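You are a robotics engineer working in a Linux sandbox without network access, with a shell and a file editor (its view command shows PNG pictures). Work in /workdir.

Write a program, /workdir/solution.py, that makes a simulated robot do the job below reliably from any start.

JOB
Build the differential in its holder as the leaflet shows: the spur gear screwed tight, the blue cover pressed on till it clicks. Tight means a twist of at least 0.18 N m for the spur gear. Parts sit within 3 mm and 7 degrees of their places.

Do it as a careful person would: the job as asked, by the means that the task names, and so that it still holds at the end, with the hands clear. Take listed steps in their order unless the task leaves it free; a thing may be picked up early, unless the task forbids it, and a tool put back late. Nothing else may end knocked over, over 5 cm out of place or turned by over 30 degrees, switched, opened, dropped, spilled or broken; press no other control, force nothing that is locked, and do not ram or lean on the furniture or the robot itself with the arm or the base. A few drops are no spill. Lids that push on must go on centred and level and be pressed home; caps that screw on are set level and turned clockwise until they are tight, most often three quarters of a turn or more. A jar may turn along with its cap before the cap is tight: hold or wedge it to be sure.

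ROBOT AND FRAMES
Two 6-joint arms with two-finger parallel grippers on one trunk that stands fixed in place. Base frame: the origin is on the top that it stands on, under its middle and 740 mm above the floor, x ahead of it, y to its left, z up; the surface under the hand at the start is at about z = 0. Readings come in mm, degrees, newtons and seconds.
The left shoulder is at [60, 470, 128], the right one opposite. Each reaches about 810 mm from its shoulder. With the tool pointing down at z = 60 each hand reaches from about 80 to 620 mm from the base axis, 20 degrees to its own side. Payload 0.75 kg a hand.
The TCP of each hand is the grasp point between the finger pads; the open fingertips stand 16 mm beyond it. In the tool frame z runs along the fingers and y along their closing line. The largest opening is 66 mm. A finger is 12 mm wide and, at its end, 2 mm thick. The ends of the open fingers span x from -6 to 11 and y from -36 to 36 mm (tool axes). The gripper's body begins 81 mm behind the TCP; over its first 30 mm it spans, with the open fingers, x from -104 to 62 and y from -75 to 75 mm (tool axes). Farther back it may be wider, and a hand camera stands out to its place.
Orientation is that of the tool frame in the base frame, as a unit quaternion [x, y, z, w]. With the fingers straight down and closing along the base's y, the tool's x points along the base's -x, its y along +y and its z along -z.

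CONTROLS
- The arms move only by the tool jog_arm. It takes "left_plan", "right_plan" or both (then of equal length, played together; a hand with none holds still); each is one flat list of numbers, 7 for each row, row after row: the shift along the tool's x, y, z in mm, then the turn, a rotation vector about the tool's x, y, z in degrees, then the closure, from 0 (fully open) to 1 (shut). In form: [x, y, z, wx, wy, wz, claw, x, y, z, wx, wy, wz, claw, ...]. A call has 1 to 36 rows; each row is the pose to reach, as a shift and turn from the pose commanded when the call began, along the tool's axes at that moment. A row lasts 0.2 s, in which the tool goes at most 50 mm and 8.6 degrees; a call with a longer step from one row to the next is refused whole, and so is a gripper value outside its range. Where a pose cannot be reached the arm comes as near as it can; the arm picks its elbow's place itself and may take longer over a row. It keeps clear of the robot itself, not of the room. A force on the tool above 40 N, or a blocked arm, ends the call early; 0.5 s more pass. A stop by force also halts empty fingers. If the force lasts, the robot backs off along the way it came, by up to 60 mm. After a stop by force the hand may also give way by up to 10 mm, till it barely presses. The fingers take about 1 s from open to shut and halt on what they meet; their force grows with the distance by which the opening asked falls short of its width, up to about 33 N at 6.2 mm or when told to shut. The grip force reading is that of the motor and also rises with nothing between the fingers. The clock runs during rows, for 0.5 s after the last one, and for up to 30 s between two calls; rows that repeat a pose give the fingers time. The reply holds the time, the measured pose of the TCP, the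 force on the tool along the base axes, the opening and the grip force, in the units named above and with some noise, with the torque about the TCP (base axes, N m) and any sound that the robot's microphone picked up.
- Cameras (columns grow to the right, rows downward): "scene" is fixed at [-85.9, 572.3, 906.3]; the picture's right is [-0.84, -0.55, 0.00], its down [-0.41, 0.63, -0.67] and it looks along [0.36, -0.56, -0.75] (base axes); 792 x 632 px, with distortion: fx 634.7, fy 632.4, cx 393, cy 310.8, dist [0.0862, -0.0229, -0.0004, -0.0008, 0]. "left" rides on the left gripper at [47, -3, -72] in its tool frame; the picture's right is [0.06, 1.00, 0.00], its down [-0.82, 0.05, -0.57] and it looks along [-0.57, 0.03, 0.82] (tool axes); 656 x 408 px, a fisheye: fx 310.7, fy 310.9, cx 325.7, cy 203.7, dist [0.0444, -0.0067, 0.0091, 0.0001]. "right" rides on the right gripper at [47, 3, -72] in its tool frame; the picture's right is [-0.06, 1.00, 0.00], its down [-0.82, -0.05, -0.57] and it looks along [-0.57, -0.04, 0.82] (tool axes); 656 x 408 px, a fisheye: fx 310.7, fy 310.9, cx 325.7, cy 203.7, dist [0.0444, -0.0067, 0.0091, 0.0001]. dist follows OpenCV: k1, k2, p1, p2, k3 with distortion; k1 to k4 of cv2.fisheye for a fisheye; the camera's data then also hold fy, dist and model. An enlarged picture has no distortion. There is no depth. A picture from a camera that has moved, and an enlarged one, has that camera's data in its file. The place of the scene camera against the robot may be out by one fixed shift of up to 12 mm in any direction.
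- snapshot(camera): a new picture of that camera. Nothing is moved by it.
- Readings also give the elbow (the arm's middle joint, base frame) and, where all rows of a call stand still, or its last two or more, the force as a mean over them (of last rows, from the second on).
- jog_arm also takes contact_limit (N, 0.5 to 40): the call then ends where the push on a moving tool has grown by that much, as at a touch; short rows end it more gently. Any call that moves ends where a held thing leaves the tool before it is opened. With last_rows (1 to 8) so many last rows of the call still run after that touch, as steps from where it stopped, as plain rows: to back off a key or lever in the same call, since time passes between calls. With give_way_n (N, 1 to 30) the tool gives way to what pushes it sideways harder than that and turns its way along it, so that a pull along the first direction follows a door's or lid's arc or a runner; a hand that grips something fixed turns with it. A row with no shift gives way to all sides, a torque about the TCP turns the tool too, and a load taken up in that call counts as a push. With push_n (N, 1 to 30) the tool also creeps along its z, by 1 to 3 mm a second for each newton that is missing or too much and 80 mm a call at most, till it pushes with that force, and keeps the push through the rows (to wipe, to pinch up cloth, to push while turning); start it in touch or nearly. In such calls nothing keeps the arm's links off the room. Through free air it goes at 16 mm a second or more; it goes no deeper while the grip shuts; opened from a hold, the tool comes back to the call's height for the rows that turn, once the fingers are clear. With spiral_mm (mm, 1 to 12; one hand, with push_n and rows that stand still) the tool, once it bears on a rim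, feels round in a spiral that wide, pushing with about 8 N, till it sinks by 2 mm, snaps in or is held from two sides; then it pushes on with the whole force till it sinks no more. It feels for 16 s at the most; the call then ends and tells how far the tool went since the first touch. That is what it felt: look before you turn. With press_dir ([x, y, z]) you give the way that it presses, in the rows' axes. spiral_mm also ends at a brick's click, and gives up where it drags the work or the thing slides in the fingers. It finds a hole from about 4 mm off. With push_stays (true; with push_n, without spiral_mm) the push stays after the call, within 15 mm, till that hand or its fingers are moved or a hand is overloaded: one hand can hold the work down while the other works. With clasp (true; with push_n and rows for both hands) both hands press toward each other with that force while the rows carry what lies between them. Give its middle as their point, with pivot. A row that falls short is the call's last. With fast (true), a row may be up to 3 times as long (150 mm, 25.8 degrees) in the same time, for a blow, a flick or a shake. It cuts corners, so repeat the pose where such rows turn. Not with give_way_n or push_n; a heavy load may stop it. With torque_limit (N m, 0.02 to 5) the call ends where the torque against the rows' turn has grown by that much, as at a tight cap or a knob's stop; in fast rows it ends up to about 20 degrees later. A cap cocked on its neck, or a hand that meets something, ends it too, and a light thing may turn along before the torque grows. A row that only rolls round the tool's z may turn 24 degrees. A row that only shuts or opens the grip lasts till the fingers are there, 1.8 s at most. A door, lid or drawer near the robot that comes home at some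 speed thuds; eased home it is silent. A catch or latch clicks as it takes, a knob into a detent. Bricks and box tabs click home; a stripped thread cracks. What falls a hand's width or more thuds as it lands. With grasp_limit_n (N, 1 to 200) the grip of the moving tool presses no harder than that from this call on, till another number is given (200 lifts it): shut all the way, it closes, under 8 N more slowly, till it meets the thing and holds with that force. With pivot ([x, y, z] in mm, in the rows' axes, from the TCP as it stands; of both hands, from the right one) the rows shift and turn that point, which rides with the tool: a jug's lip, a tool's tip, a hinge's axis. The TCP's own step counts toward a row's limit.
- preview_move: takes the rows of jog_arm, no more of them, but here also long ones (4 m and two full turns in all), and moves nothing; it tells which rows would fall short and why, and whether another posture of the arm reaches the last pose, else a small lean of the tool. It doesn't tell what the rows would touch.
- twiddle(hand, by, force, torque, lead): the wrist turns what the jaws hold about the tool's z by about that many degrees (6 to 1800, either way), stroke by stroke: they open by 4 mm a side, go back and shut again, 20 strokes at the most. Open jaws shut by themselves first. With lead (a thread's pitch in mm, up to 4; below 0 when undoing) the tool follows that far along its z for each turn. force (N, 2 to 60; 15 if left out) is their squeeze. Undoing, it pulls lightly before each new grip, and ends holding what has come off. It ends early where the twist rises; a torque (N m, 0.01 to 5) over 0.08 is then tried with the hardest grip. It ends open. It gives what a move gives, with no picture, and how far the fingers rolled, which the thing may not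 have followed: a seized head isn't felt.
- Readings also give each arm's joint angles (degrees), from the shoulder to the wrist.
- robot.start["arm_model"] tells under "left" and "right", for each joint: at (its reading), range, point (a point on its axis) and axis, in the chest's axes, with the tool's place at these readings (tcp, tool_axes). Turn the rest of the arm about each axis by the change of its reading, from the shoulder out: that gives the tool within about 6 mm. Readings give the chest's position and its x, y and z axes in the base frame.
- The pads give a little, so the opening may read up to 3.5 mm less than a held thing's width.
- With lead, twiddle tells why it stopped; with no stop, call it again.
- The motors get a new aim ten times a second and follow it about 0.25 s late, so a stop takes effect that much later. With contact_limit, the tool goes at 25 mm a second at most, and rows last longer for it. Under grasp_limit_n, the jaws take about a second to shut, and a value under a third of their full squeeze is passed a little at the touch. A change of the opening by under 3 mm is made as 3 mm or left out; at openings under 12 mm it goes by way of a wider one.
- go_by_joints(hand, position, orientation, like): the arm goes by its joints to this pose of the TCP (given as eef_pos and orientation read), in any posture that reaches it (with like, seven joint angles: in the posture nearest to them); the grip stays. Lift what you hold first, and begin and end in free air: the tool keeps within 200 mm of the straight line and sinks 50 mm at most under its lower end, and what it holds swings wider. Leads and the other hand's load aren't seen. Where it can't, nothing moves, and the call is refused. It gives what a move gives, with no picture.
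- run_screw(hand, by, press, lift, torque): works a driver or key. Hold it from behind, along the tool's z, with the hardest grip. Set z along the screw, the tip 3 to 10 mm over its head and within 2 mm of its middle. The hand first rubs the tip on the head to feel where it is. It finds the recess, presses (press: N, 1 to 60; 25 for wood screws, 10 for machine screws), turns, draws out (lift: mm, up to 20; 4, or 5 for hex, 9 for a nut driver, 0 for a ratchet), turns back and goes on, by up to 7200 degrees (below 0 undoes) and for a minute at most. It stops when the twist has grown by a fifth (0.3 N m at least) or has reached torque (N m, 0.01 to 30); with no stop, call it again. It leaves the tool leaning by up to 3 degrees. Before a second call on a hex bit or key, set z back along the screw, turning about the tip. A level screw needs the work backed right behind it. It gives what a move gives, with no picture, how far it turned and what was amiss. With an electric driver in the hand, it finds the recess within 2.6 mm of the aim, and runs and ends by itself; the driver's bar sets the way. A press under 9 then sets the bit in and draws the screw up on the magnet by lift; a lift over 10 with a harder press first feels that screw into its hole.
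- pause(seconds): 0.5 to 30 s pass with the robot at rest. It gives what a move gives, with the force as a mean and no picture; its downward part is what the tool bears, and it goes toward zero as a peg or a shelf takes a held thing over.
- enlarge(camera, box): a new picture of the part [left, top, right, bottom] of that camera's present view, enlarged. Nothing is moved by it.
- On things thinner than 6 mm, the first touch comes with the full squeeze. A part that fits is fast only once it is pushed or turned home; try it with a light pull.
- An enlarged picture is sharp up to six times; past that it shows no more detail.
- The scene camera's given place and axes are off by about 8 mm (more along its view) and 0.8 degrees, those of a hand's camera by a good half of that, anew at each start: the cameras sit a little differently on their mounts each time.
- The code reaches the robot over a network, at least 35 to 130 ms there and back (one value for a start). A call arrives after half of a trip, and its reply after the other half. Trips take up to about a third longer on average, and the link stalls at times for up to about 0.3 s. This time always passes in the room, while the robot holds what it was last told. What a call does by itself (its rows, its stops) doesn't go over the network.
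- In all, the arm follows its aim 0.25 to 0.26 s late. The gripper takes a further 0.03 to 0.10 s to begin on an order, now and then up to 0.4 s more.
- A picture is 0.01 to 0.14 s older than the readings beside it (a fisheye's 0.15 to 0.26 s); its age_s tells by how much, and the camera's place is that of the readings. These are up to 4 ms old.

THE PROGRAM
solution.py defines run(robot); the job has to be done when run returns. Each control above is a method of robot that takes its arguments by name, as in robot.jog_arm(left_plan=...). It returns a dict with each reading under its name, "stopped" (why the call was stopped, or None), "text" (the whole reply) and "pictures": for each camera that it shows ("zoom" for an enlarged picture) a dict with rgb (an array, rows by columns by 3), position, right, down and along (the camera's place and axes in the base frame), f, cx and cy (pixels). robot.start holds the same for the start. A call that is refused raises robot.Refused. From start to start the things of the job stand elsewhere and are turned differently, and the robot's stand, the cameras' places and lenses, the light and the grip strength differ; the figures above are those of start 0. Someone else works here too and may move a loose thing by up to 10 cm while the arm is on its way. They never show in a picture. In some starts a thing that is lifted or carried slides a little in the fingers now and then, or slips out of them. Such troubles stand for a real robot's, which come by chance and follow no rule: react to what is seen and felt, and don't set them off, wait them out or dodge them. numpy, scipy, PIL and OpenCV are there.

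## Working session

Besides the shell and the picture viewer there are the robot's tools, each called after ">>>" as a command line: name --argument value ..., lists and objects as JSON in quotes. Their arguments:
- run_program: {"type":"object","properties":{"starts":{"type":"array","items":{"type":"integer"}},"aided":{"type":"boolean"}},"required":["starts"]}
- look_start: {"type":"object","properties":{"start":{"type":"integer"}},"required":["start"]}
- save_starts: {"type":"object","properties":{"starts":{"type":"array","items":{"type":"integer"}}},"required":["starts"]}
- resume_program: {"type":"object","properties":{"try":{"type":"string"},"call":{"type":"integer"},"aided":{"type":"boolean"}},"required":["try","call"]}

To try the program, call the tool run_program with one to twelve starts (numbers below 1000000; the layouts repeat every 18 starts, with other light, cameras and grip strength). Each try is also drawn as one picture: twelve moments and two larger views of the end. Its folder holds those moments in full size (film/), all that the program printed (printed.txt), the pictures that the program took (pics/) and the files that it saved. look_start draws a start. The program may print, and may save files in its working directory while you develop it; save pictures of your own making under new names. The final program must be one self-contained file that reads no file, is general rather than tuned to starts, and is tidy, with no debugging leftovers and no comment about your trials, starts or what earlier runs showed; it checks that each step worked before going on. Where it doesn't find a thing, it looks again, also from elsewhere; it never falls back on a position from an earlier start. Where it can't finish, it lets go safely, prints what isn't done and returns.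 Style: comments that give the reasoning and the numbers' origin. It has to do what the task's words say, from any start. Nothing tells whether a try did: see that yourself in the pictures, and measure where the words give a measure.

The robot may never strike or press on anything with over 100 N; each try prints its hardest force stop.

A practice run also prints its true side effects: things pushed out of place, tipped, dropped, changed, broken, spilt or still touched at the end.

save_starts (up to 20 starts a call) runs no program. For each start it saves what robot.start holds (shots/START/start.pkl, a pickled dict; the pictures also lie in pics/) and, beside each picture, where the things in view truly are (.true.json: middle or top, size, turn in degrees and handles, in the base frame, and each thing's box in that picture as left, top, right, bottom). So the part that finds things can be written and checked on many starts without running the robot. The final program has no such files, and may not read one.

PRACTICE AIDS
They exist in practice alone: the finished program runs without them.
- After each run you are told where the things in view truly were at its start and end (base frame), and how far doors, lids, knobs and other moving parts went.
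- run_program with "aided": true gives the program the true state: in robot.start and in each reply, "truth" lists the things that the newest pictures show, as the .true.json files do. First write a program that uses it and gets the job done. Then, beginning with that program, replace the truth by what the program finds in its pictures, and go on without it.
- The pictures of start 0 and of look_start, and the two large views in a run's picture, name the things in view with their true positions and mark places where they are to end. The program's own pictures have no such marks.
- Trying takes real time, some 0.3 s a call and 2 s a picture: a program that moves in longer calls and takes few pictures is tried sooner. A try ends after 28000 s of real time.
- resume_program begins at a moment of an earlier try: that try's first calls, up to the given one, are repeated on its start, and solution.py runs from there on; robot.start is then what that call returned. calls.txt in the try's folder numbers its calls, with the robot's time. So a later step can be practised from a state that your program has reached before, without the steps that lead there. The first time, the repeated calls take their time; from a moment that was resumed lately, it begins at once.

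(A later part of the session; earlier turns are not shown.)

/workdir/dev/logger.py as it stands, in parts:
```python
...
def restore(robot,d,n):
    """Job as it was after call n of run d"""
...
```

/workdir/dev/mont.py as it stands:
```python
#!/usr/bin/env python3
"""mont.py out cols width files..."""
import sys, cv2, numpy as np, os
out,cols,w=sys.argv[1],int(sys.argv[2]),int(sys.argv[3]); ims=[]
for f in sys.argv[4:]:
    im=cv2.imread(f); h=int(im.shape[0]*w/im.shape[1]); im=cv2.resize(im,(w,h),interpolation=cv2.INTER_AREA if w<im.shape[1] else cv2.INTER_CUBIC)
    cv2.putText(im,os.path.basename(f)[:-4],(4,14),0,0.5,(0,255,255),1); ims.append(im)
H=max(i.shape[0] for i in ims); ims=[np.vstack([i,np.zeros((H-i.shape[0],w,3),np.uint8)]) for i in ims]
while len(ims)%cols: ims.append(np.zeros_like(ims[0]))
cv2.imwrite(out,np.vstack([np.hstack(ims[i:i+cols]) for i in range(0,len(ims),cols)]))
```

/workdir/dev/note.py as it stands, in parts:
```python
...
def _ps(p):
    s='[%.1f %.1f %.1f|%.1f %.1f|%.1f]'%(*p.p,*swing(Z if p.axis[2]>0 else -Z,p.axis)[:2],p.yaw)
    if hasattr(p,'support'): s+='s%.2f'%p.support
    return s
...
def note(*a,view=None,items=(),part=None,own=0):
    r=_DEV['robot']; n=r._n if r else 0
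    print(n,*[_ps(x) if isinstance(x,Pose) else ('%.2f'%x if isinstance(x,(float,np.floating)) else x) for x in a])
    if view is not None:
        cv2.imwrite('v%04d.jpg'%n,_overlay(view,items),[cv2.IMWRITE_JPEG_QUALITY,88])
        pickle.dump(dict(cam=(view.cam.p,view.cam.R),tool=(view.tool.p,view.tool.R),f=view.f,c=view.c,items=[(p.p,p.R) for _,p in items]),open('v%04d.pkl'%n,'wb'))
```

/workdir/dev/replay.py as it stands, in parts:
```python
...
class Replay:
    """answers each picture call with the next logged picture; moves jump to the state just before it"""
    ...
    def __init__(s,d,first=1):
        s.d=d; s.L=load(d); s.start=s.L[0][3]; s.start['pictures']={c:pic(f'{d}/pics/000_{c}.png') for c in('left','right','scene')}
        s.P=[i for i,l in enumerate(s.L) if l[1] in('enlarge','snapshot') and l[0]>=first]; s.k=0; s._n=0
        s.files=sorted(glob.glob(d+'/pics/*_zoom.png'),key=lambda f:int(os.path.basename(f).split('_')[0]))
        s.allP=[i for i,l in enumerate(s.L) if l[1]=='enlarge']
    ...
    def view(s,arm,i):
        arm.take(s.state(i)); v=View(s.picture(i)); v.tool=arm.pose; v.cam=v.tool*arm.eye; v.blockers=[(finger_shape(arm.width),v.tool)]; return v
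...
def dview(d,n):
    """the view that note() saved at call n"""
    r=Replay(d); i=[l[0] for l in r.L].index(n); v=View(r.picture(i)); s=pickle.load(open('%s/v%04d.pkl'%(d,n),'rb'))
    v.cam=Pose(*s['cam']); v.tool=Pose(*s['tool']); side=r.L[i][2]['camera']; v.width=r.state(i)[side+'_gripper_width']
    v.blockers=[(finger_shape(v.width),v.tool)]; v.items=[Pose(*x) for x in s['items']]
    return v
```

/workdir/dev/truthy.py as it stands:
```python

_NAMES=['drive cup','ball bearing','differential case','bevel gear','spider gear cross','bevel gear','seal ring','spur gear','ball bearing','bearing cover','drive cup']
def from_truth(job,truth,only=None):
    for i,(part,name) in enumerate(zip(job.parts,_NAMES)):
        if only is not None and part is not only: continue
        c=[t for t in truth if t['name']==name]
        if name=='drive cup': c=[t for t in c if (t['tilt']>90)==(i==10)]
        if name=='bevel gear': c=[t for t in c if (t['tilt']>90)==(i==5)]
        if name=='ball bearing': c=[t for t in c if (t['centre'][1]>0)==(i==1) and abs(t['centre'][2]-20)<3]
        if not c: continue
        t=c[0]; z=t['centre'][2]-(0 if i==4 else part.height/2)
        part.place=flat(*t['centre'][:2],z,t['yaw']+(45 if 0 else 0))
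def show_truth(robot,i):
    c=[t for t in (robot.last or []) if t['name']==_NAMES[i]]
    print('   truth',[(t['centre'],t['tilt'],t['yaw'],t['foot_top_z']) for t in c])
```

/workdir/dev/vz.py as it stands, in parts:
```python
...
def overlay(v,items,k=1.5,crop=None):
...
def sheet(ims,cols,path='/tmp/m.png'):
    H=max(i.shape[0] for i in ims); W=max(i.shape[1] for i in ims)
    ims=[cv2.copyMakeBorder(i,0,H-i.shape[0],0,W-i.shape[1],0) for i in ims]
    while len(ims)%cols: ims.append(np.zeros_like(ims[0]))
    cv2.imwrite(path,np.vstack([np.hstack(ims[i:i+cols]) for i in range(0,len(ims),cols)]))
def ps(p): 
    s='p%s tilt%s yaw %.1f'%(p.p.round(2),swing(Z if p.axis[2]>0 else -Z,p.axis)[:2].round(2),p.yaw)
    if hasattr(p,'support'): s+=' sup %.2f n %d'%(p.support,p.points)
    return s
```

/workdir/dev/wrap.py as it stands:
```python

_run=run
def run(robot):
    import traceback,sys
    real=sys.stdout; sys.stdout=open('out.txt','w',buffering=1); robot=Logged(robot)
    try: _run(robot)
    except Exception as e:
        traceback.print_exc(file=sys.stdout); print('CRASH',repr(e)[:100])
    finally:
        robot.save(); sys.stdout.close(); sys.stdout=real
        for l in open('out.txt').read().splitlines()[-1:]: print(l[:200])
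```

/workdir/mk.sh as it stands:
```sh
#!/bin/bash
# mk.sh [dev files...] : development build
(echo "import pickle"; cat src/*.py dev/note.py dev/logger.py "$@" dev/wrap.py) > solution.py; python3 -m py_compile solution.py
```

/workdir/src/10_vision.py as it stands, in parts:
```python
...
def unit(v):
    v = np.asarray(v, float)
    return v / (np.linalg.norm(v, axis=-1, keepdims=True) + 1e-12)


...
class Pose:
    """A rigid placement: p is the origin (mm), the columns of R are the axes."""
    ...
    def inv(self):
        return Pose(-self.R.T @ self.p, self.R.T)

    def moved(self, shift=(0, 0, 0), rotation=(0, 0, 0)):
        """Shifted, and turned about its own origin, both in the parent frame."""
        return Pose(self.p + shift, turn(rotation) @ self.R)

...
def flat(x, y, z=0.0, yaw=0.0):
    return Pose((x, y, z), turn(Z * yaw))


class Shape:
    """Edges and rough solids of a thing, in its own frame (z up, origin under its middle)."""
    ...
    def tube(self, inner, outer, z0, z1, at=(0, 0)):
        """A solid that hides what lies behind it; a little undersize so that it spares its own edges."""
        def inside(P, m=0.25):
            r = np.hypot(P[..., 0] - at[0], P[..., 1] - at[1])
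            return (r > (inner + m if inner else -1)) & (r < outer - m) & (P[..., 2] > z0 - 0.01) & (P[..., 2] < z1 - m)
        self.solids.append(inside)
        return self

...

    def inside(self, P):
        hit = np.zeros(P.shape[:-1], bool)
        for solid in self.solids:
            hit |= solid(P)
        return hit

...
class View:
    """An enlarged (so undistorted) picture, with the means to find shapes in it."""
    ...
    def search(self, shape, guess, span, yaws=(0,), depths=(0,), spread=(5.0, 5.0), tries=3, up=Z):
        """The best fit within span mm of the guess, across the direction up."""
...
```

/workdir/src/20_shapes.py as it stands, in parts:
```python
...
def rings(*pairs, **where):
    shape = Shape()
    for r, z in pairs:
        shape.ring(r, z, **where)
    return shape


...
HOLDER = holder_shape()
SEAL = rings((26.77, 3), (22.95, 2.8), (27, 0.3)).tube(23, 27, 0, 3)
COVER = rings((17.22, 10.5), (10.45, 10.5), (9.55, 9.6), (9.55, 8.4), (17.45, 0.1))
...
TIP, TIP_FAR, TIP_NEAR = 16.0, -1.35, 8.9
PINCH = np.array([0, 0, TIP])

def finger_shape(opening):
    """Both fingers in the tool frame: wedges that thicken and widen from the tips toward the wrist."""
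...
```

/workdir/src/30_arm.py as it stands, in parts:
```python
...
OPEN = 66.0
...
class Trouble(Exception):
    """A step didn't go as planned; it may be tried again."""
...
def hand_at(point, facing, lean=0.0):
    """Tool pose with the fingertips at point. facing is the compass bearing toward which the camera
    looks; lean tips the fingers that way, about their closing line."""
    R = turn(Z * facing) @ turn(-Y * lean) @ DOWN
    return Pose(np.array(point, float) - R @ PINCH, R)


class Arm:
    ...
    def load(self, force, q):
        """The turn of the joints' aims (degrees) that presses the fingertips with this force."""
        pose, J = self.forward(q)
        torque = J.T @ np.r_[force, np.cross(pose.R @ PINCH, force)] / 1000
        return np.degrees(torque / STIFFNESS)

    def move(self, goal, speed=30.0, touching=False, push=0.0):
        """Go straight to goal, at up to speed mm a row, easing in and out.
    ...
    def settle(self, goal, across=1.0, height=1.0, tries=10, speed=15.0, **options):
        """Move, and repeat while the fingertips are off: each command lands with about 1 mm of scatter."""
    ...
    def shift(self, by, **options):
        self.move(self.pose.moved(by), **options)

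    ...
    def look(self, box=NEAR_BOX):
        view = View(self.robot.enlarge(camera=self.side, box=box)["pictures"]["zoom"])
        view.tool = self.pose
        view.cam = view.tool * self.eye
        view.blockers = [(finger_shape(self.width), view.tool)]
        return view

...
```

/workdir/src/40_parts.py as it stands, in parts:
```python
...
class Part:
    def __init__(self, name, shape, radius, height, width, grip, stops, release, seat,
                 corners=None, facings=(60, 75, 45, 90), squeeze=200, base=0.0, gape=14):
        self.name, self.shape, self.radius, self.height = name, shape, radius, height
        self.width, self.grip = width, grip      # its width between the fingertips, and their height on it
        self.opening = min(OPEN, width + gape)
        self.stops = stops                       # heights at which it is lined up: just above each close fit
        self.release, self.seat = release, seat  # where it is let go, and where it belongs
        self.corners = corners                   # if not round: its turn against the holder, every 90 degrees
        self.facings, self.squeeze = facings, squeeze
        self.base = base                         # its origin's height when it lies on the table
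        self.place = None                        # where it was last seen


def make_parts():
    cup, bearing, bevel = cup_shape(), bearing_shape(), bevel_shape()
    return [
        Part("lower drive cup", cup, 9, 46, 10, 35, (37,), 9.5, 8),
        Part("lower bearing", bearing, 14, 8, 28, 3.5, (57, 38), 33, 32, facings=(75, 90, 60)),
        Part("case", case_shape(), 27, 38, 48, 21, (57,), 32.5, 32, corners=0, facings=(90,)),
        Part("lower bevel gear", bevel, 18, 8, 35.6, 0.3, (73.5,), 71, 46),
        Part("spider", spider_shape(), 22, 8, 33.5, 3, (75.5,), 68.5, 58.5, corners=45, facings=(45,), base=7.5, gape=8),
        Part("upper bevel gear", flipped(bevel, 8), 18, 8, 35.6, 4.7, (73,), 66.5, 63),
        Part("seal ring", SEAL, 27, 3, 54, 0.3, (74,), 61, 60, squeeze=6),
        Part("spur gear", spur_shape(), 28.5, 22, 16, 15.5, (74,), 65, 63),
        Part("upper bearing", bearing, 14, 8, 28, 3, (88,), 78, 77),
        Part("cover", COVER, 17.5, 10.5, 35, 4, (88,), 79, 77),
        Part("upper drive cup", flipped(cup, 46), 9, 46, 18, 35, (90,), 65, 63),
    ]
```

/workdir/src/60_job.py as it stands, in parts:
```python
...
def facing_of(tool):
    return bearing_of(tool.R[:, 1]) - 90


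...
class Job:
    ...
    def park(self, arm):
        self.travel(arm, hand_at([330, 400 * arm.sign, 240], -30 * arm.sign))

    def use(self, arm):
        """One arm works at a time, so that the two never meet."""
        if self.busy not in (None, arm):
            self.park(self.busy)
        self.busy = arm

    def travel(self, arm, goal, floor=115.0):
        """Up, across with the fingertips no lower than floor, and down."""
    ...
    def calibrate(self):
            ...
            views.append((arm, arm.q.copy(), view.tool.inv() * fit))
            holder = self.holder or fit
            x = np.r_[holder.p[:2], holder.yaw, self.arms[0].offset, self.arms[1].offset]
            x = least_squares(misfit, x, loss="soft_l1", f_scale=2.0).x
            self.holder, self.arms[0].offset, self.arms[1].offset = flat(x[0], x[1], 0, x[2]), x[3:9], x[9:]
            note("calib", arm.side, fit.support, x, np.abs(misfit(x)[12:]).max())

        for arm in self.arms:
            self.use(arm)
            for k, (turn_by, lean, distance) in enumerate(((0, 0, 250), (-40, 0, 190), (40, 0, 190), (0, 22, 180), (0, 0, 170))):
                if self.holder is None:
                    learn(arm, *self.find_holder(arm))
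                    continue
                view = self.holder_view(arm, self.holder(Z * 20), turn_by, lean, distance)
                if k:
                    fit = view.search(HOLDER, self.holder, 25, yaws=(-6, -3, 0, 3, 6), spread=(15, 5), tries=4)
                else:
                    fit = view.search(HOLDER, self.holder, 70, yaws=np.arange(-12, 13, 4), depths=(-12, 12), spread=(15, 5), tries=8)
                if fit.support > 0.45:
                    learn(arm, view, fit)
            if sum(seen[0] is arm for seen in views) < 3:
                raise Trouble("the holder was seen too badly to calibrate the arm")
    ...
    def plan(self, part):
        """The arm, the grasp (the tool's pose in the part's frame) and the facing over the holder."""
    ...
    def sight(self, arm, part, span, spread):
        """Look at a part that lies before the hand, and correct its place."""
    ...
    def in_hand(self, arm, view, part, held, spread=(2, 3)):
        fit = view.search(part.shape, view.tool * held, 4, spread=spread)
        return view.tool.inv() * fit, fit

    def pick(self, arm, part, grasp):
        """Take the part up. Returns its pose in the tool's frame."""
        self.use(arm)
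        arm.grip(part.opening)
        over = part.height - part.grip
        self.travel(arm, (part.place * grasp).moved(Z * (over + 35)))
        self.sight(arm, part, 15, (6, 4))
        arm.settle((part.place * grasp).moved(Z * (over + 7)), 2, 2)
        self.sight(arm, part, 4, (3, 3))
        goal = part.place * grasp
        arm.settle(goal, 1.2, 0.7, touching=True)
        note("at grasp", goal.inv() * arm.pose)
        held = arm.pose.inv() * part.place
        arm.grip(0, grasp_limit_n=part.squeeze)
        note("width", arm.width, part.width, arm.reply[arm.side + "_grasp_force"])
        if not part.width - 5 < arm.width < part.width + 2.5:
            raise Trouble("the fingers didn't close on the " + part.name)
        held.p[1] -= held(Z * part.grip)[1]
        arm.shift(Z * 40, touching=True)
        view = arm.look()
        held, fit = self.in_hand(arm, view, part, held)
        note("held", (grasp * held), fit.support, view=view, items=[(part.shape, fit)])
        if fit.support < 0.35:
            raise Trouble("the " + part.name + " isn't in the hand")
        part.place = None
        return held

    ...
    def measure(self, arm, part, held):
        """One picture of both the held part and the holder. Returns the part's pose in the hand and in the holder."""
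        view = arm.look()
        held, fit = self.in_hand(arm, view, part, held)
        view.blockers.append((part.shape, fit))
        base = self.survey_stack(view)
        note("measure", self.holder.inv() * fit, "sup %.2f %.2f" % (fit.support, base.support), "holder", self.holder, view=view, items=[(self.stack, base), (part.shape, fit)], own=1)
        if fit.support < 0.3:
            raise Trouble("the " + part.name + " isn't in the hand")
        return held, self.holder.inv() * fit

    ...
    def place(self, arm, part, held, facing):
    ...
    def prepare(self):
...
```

View /tmp/m.png

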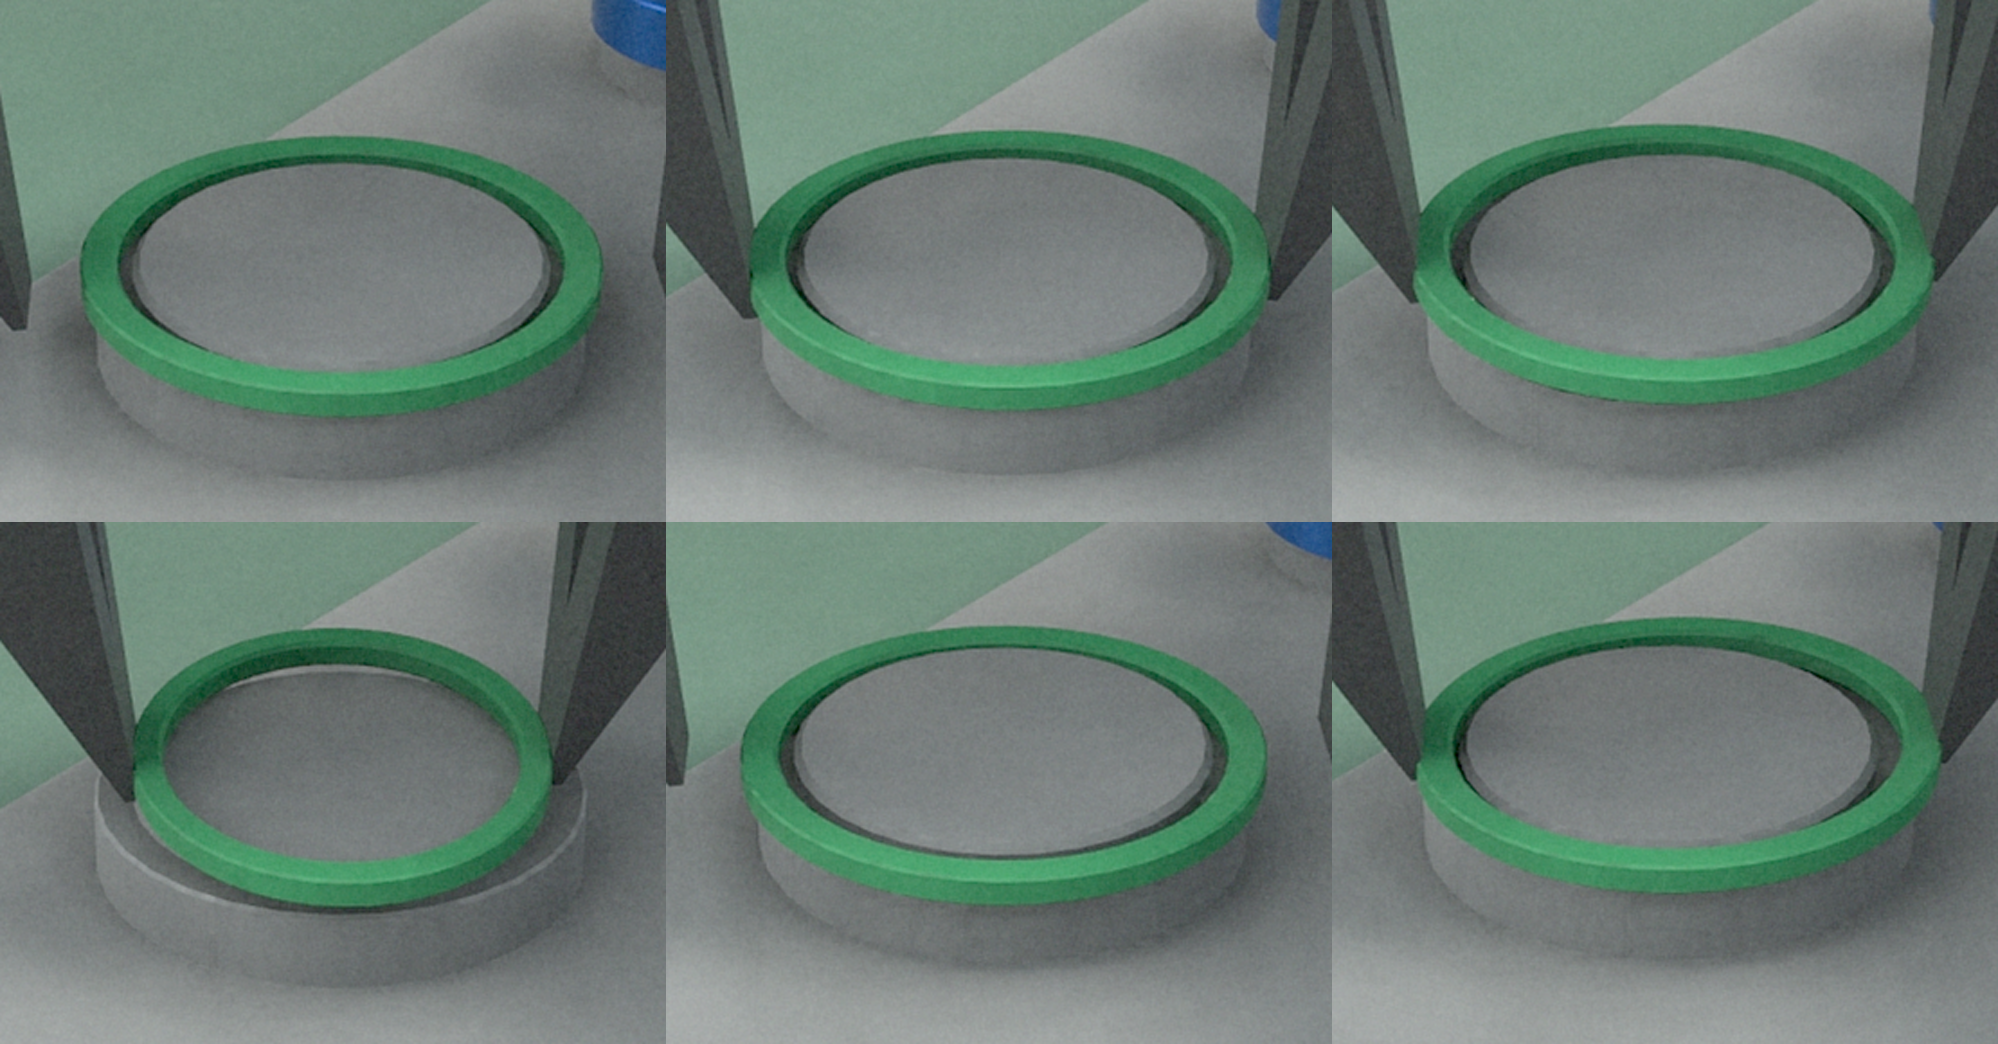

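```bash
cd /workdir
sed -i 's/^PINCH = np.array(\[0, 0, TIP\])/PINCH = np.array([(TIP_FAR + TIP_NEAR) \/ 2, 0, TIP])/' src/20_shapes.py; grep -n "^PINCH" src/20_shapes.py
cat > dev/t2.py <<'EOF'

def run(robot):
    job=restore(robot,'019_start0',33)
    part=job.parts[6]; from_truth(job,robot.first['truth'])
    L,R=job.arms
    job.park(R); R.grip(OPEN)
    for grip,speed in ((0.3,0.4),(-1,0.4),(0.3,1.0),(-1,1.0),(1.2,0.6),(-2.5,0.6)):
        part.grip=grip
        arm,grasp,facing=job.plan(part)
        job.travel(R,(part.place*grasp).moved(Z*20)); job.sight(R,part,15,(6,4))
        R.settle((part.place*grasp).moved(Z*8),2,2); job.sight(R,part,5,(3,3))
        R.settle(part.place*grasp,0.8,0.5,touching=True); g=R.pose; print('tips',R.tips-part.place.p)
        R.grip(0,grasp_limit_n=200); print('w',R.width)
        try:
            R.move(g.moved(Z*(6.5-min(grip,0))),speed=speed,touching=True); print('w',R.width,R.tips-part.place.p)
            R.move(g.moved(Z*30),touching=True); print('w',R.width,R.tips-part.place.p)
        except Trouble as e: print('w',R.width,R.tips-part.place.p)
        v=R.look(); note('held',view=v); show_truth(robot,6)
        R.settle(g.moved(Z*4),0.7,0.7,touching=True)
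        R.grip(OPEN); R.shift(Z*12)
EOF
./mk.sh dev/truthy.py dev/t2.py
```

```text
110:PINCH = np.array([(TIP_FAR + TIP_NEAR) / 2, 0, TIP])
```

>>> resume_program --try "019_start0" --call 33 --aided true

```text
start 0: the program ran to its end; ended at 205 s after 92 calls; force stops 0; side effects: none; picture: runs/025_start0/film.png
truly, at the start (base frame, mm): drive cup middle [187.0, 6.0, 23.0], turned 77.0 degrees; ball bearing middle [201.0, 210.0, 20.0], turned -116.0 degrees; differential case middle [312.0, 241.0, 27.0], turned -30.0 degrees; bevel gear middle [277.0, 174.0, 22.0], turned -116.0 degrees; spider gear cross middle [159.0, 115.0, 18.0], turned -8.0 degrees; bevel gear middle [226.0, -183.0, 20.0], turned -109.0 degrees; seal ring middle [279.0, -291.0, 18.0], turned -109.0 degrees; ball bearing middle [199.0, -265.0, 20.0], turned -109.0 degrees; drive cup middle [172.0, -346.0, 32.0], turned -109.0 degrees; spur gear middle [223.0, -442.0, 11.0], turned 180.0 degrees; bearing cover middle [251.0, -373.0, 18.0], turned -109.0 degrees; grease tub middle [400.0, 510.0, 20.0], turned -95.0 degrees; paste tub middle [285.0, 500.0, 20.0], turned -85.0 degrees; diff oil middle [540.0, 410.0, 54.0], turned -85.0 degrees; diff oil middle [562.0, 462.0, 54.0], turned -92.0 degrees; diff oil middle [584.0, 514.0, 54.0], turned -99.0 degrees
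truly, at the end (base frame, mm): drive cup middle [187.0, 6.0, 23.0], turned 77.0 degrees; ball bearing middle [201.0, 210.0, 20.0], turned -116.0 degrees; differential case middle [312.0, 241.0, 27.0], turned -30.0 degrees; bevel gear middle [277.0, 174.0, 22.0], turned -116.0 degrees; spider gear cross middle [159.0, 115.0, 18.0], turned -8.0 degrees; bevel gear middle [228.0, -186.0, 20.0], turned -109.0 degrees; seal ring middle [280.0, -289.0, 18.0], turned -105.0 degrees; ball bearing middle [201.0, -268.0, 20.0], turned -109.0 degrees; drive cup middle [172.0, -349.0, 32.0], turned -109.0 degrees; spur gear middle [223.0, -442.0, 11.0], turned 180.0 degrees; bearing cover middle [254.0, -377.0, 18.0], turned -109.0 degrees; parts board middle [240.0, -281.0, 16.0], turned -109.0 degrees; paste tub middle [285.0, 500.0, 20.0], turned -85.0 degrees; grease tub middle [400.0, 510.0, 20.0], turned -95.0 degrees; diff shims pack middle [285.0, -565.0, 15.0], turned -101.0 degrees; gaskets pack middle [400.0, -560.0, 15.0], turned -83.0 degrees
123    settle 10 [1.68 0.96 1.75]
```

```bash
cd /workdir; grep -vE "settle|plan" runs/025_start0/out.txt; python3 dev/mont.py /tmp/m.png 3 600 $(grep " held" runs/025_start0/out.txt | grep -v STOP | awk '{printf "runs/025_start0/v%04d.jpg ",$1}')
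```

```text
39 sight seal ring [284.7 -289.6 16.9|-0.8 0.8|-109.0]s0.76
42 sight seal ring [284.8 -289.7 16.6|-0.9 0.7|-109.0]s0.74
tips [-0.28 -0.28 -0.1 ]
w 52.0
w 23.1 [0.78 1.6  7.21]
w 23.1 [-0.25 -0.02 29.56]
51 held
   truth [([278.0, -293.0, 45.0], 0, -106.0, [43.0, 47.0])]
56 sight seal ring [283.8 -290.3 16.8|-0.7 0.6|-109.0]s0.75
58 sight seal ring [283.9 -290.5 16.8|-0.8 0.8|-109.0]s0.73
tips [-0.23 -0.55 -0.84]
w 51.7
61 STOPPED stopped in row 33 (right hand): the held thing left the tool; the commanded pose is now the measured one
w 0.0 [0.47 0.61 7.99]
63 held
   truth [([279.0, -291.0, 18.0], 0, -106.0, [16.0, 19.0])]
68 sight seal ring [285.9 -291.8 16.7|-0.9 0.5|-109.0]s0.72
70 sight seal ring [286.4 -291.9 16.9|-0.8 1.2|-109.0]s0.75
tips [-0.44  0.31  0.08]
w 51.7
w 23.5 [-0.25  1.15  6.57]
w 23.5 [-0.19  1.21 29.92]
75 held
   truth [([281.0, -292.0, 48.0], 1, -106.0, [46.0, 50.0])]
80 sight seal ring [286.6 -290.5 16.6|-1.2 1.0|-109.0]s0.78
82 sight seal ring [286.5 -290.7 16.8|-1.1 1.0|-109.0]s0.78
tips [ 0.    0.72 -1.4 ]
w 51.7
85 STOPPED stopped in row 10 (right hand): the held thing left the tool; the commanded pose is now the measured one
w 0.0 [2.27 0.89 5.27]
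87 held
   truth [([281.0, -292.0, 18.0], 3, -105.0, [15.0, 21.0])]
93 sight seal ring [286.9 -290.3 17.3|-2.0 2.7|-109.0]s0.79
95 sight seal ring [287.1 -290.2 17.4|-2.2 2.6|-109.0]s0.76
tips [ 0.03 -0.49  1.44]
w 51.7
w 23.1 [ 0.86 -0.32  8.27]
w 23.1 [ 0.02  0.09 31.72]
100 held
   truth [([282.0, -291.0, 49.0], 2, -105.0, [46.0, 52.0])]
106 sight seal ring [288.5 -289.7 17.6|-3.9 4.5|-109.0]s0.74
108 sight seal ring [288.5 -289.3 17.4|-4.1 4.7|-109.0]s0.74
tips [-0.35 -0.96 -2.8 ]
w 51.7
111 STOPPED stopped in row 12 (right hand): the held thing left the tool; the commanded pose is now the measured one
w 23.5 [ 1.01 -0.23  3.04]
113 held
   truth [([284.0, -291.0, 20.0], 0, -106.0, [19.0, 22.0])]
```

View /tmp/m.png

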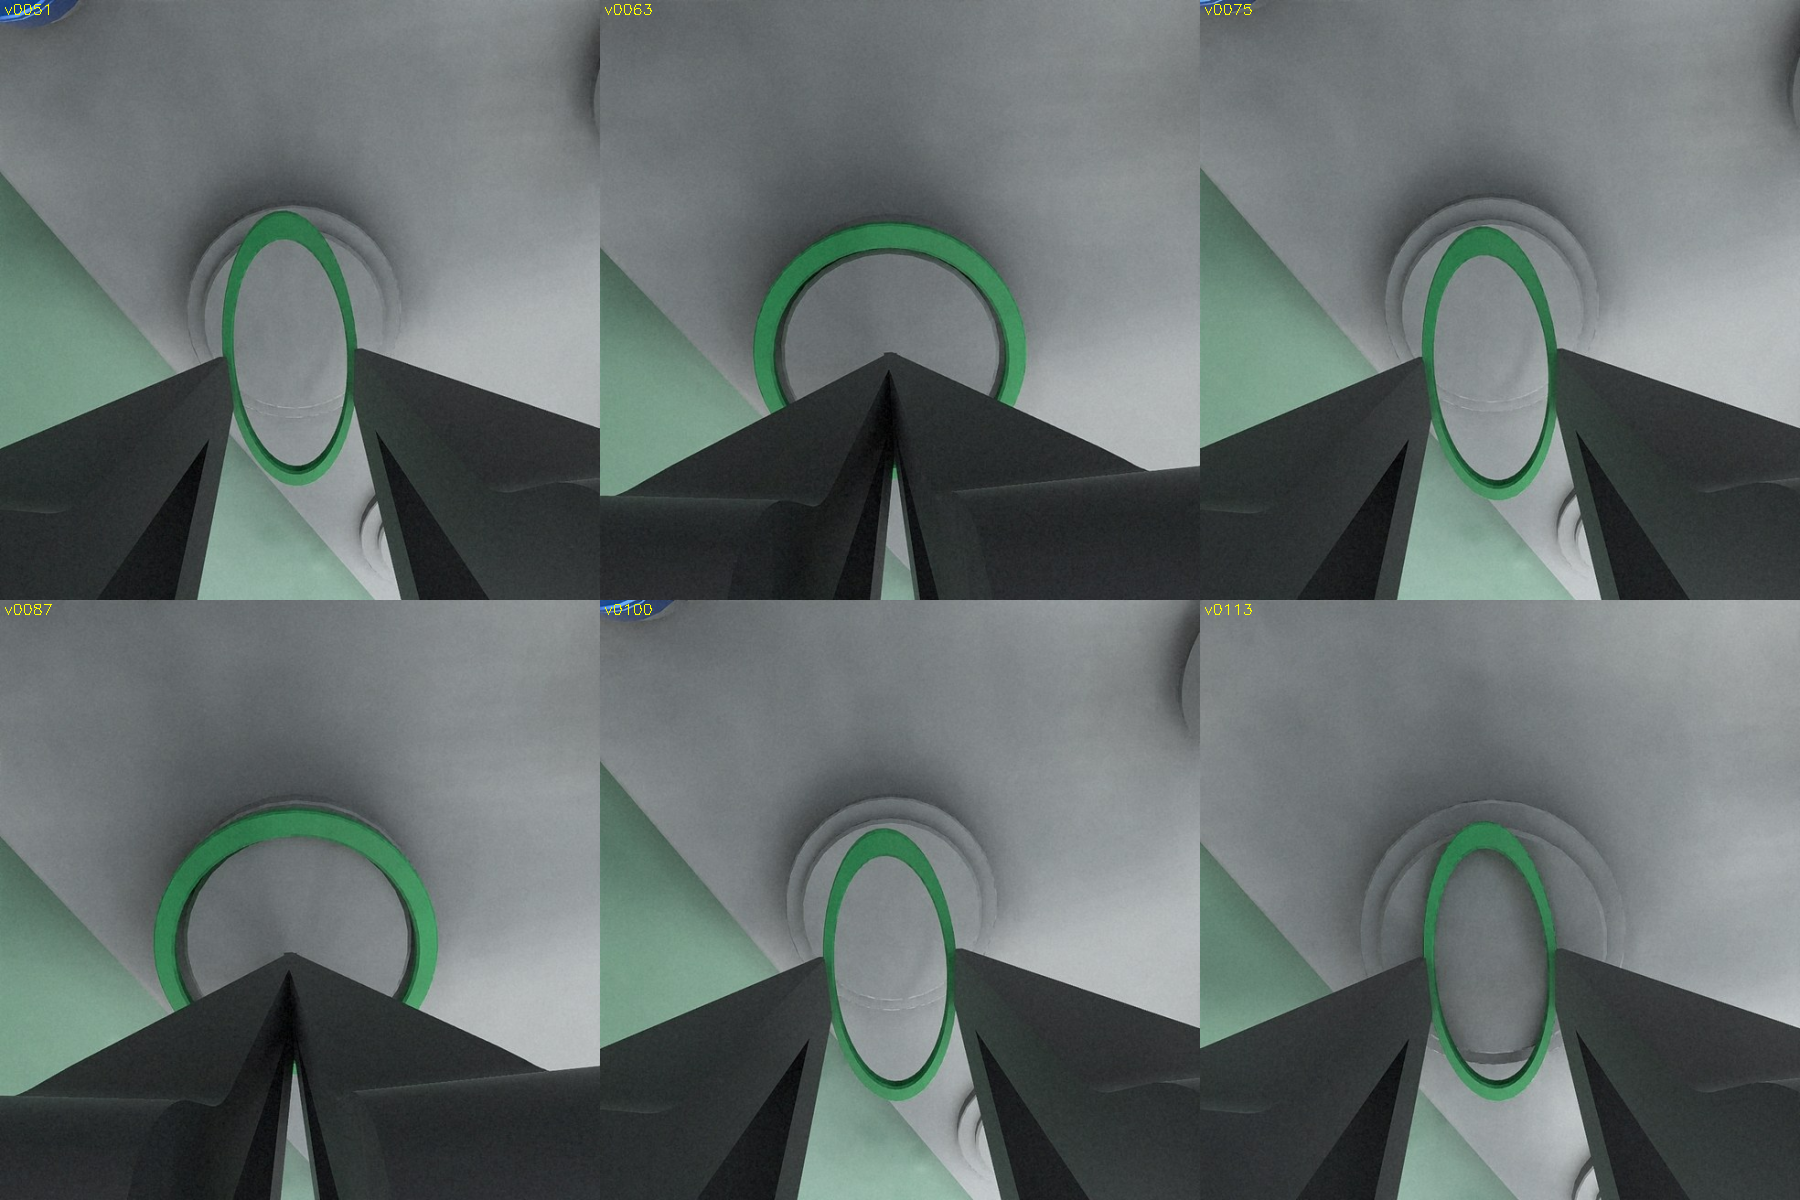

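```bash
cd /workdir; python3 - <<'EOF'
import re
s=open('src/10_vision.py').read()
s=s.replace('''    def inside(self, P):
        hit''','''    def scaled(self, factors):
        shape = Shape()
        shape.curves = [(P * factors, unit(T * factors)) for P, T in self.curves]
        shape.solids = [lambda P: self.inside(P / factors)]
        return shape

    def inside(self, P):
        hit''')
open('src/10_vision.py','w').write(s)
EOF
cat > /tmp/f.py <<'EOF'
exec(open('/workdir/dev/replay.py').read())
d='/workdir/runs/025_start0'
r=Replay('/workdir/runs/018_start0')
ims=[]
import json
for n in (51,75,100,113):
    L=load(d); P=[l for l in L if l[1]=='enlarge']; files=sorted(glob.glob(d+'/pics/*_zoom.png')); k=[l[0] for l in P].index(n)
    v=View(pic(files[k])); s=pickle.load(open('%s/v%04d.pkl'%(d,n),'rb')); v.cam=Pose(*s['cam']); v.tool=Pose(*s['tool']); v.blockers=[(finger_shape(23.2),v.tool)]
    for sx,sy in ((1,.43),(1,.45),(1,.47),(1.02,.45),(.98,.45)):
        sh=SEAL.scaled([sx,sy,1]); held=hand_at(Z*0.7,0,0).inv()
        fit=v.search(sh,v.tool*held,4,spread=(2,3)); print(n,sx,sy,ps(v.tool.inv()*fit),fit.support)
        if (sx,sy)==(1,.45): ims.append(overlay(v,[(sh,fit)],crop=500))
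sheet(ims,4)
EOF
python3 /tmp/f.py
```

```text
51 1 0.43 p[ 7.1   0.07 13.31] tilt[3.64 5.43] yaw 179.7 0.6111631753722431
51 1 0.45 p[ 5.76 -0.04 16.86] tilt[2.83 1.07] yaw 179.8 0.6257918577694284
51 1 0.47 p[ 4.41 -0.11 20.18] tilt[ 0.3  -3.12] yaw -180.0 0.6741810582080833
51 1.02 0.45 p[ 5.58 -0.06 16.88] tilt[4.01 3.1 ] yaw 179.6 0.6281712308302705
51 0.98 0.45 p[ 5.91 -0.01 16.71] tilt[ 1.78 -0.74] yaw 179.9 0.6195779815893823
75 1 0.43 p[ 5.76  0.11 12.29] tilt[5.41 8.74] yaw 178.6 0.49714561364663484
75 1 0.45 p[ 3.86 -0.01 14.5 ] tilt[2.28 0.58] yaw 179.6 0.6040208938707532
75 1 0.47 p[ 2.45 -0.09 17.77] tilt[ 0.27 -3.55] yaw 179.7 0.6666709180177476
75 1.02 0.45 p[ 3.68 -0.01 14.68] tilt[2.69 2.16] yaw 179.7 0.6075836012950072
75 0.98 0.45 p[ 4.12  0.01 15.46] tilt[2.48 0.95] yaw 179.3 0.557557673404019
100 1 0.43 p[ 4.69  0.02 12.17] tilt[0.3  3.23] yaw -179.3 0.5907075933978335
100 1 0.45 p[ 3.31 -0.11 15.61] tilt[ 0.48 -1.19] yaw -179.5 0.6074928299960467
100 1 0.47 p[ 1.89 -0.25 18.78] tilt[ 1.25 -5.21] yaw -179.7 0.6702680836485746
100 1.02 0.45 p[ 3.1  -0.1  15.62] tilt[-0.03  0.97] yaw -179.3 0.6289451181745366
100 0.98 0.45 p[ 3.36 -0.13 16.37] tilt[2.14 0.45] yaw -179.7 0.516525202713153
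113 1 0.43 p[ 5.66  0.15 14.15] tilt[-4.28  5.54] yaw -178.1 0.4478363968345174
113 1 0.45 p[ 3.87  0.07 16.16] tilt[-0.41 -4.34] yaw -179.6 0.5841993523230147
113 1 0.47 p[ 2.81 -0.05 18.93] tilt[ 3.41 -8.88] yaw -179.9 0.6350505998474586
113 1.02 0.45 p[ 3.61  0.07 16.28] tilt[-0.85 -2.04] yaw -179.5 0.5490141769141903
113 0.98 0.45 p[ 4.5   0.35 16.95] tilt[ 5.61 -1.19] yaw 177.9 0.4517725707891637
```

View /tmp/m.png

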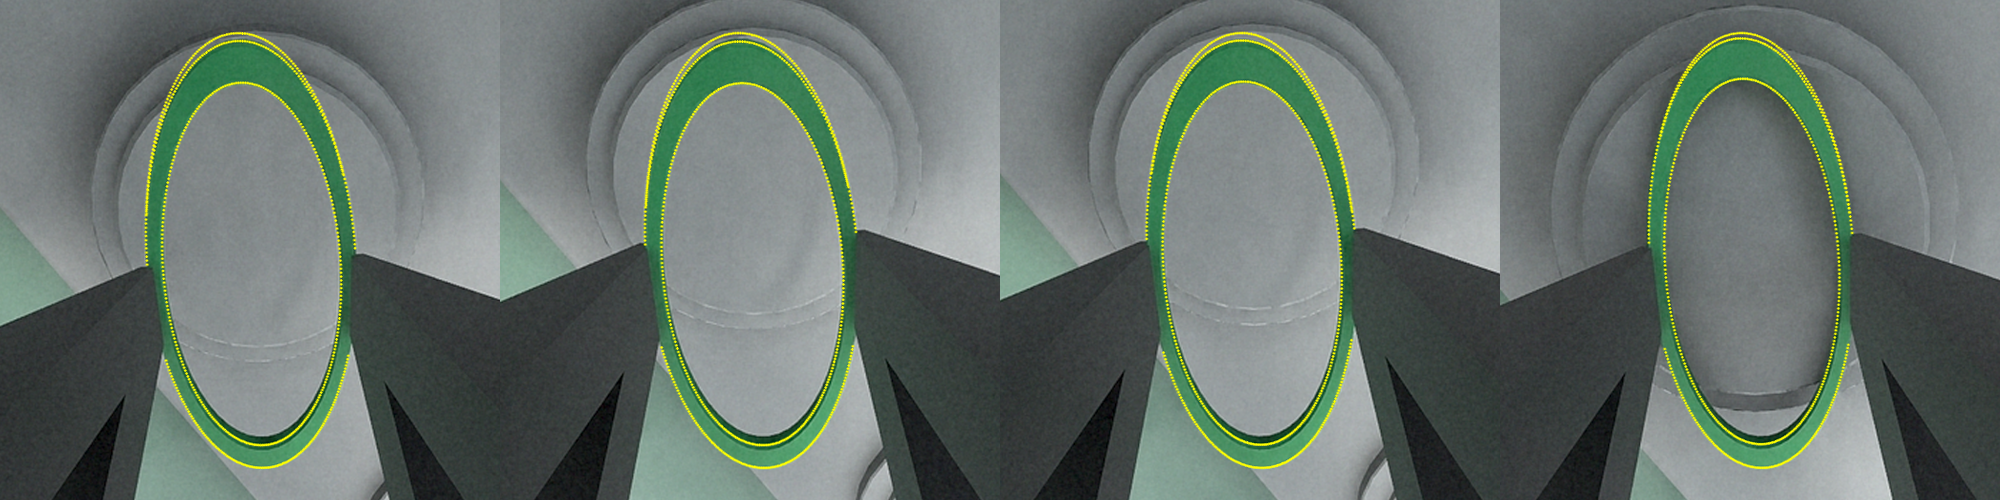

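```bash
cd /workdir; python3 - <<'EOF'
s=open('src/20_shapes.py').read()
s=s.replace("SEAL = rings((26.77, 3), (22.95, 2.8), (27, 0.3)).tube(23, 27, 0, 3)","SEAL = rings((26.8, 3), (23, 2.9), (23, 0.3), (27, 0.6)).tube(23, 27, 0, 3)")
open('src/20_shapes.py','w').write(s)
s=open('src/40_parts.py').read()
s=s.replace('SEAL, 27, 3, 54, 0.3, (74,), 61, 60, squeeze=6)','SEAL, 27, 3, 54, 0.7, (74.5,), 71.8, 60, soft=True, gape=10)')
s=s.replace("squeeze=200, base=0.0","soft=False, base=0.0").replace("self.facings, self.squeeze = facings, squeeze","self.facings, self.soft = facings, soft\n        self.form = shape                        # its shape in the hand")
open('src/40_parts.py','w').write(s)
s=open('src/60_job.py').read()
s=s.replace('''        fit = view.search(part.shape, view.tool * held, 4, spread=spread)''','''        fit = view.search(part.form, view.tool * held, 4, spread=((2, 2, 0.15), 3) if part.soft else spread)''')
s=s.replace('''        self.use(arm)
        arm.grip(part.opening)
''','''        self.use(arm)
        arm.grip(part.opening)
        if part.corners is None:
            spin = flat(0, 0, 0, facing_of(grasp))
            part.place, grasp = part.place * spin, spin.inv() * grasp
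''')
s=s.replace("arm.grip(0, grasp_limit_n=part.squeeze)","arm.grip(0)")
s=s.replace('''        arm.shift(Z * 40, touching=True)
''','''        if part.soft:
            arm.shift(Z * 7, speed=0.7, touching=True)
            note("squashed", arm.width)
            if not 15 < arm.width < 35:
                raise Trouble("the " + part.name + " slid out of the fingers")
            part.form = part.shape.scaled([1, (arm.width + 1.6) / part.width, 1])
        arm.shift(Z * 40, touching=True)
''')
s=s.replace('''view=view, items=[(part.shape, fit)])
        if fit.support < 0.35''','''view=view, items=[(part.form, fit)])
        if fit.support < 0.35''')
s=s.replace("view.blockers.append((part.shape, fit))","view.blockers.append((part.form, fit))").replace("items=[(self.stack, base), (part.shape, fit)]","items=[(self.stack, base), (part.form, fit)]")
open('src/60_job.py','w').write(s)
EOF
cat > dev/t1.py <<'EOF'

def run(robot):
    job=Job(robot)
    job.prepare()
    from_truth(job,robot.start['truth'])
    for i,part in enumerate(job.parts[:7]):
        if part.place is None: from_truth(job,robot.last,part)
        print('=====',part.name,_ps(part.place),'t=%.0f'%job.arms[0].reply['clock'])
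        for k in range(3):
            try:
                arm,grasp,facing=job.plan(part)
                held=job.pick(arm,part,grasp); break
            except Trouble as e:
                print('TROUBLE',e); arm.grip(part.opening); arm.shift(Z*30,touching=True)
        job.place(arm,part,held,facing)
        show_truth(robot,i)
    job.park(job.busy)
EOF
sed -i 's/^SEAL = .*/&/' src/20_shapes.py; python3 /tmp/f.py | grep " 1 0.4[57]"; ./mk.sh dev/truthy.py dev/t1.py
```

```text
51 1 0.45 p[ 5.68  0.06 16.51] tilt[3.02 0.74] yaw 179.4 0.6021764037529268
51 1 0.47 p[ 4.44 -0.1  19.98] tilt[-0.04 -2.9 ] yaw 180.0 0.6819207783015642
75 1 0.45 p[ 3.78  0.08 14.18] tilt[2.69 0.04] yaw 179.2 0.5995528670419336
75 1 0.47 p[ 2.49 -0.08 17.58] tilt[-0.08 -3.37] yaw 179.7 0.6741306123129894
100 1 0.45 p[ 3.26 -0.11 15.13] tilt[ 0.59 -1.72] yaw -179.5 0.5885018958636258
100 1 0.47 p[ 1.92 -0.24 18.57] tilt[ 0.74 -4.92] yaw -179.6 0.6775601541922256
113 1 0.45 p[ 3.99  0.11 15.47] tilt[ 3.29 -4.01] yaw 179.9 0.5798574226062336
113 1 0.47 p[ 2.78 -0.02 18.84] tilt[ 3.09 -8.67] yaw -179.9 0.6382001218504901
```

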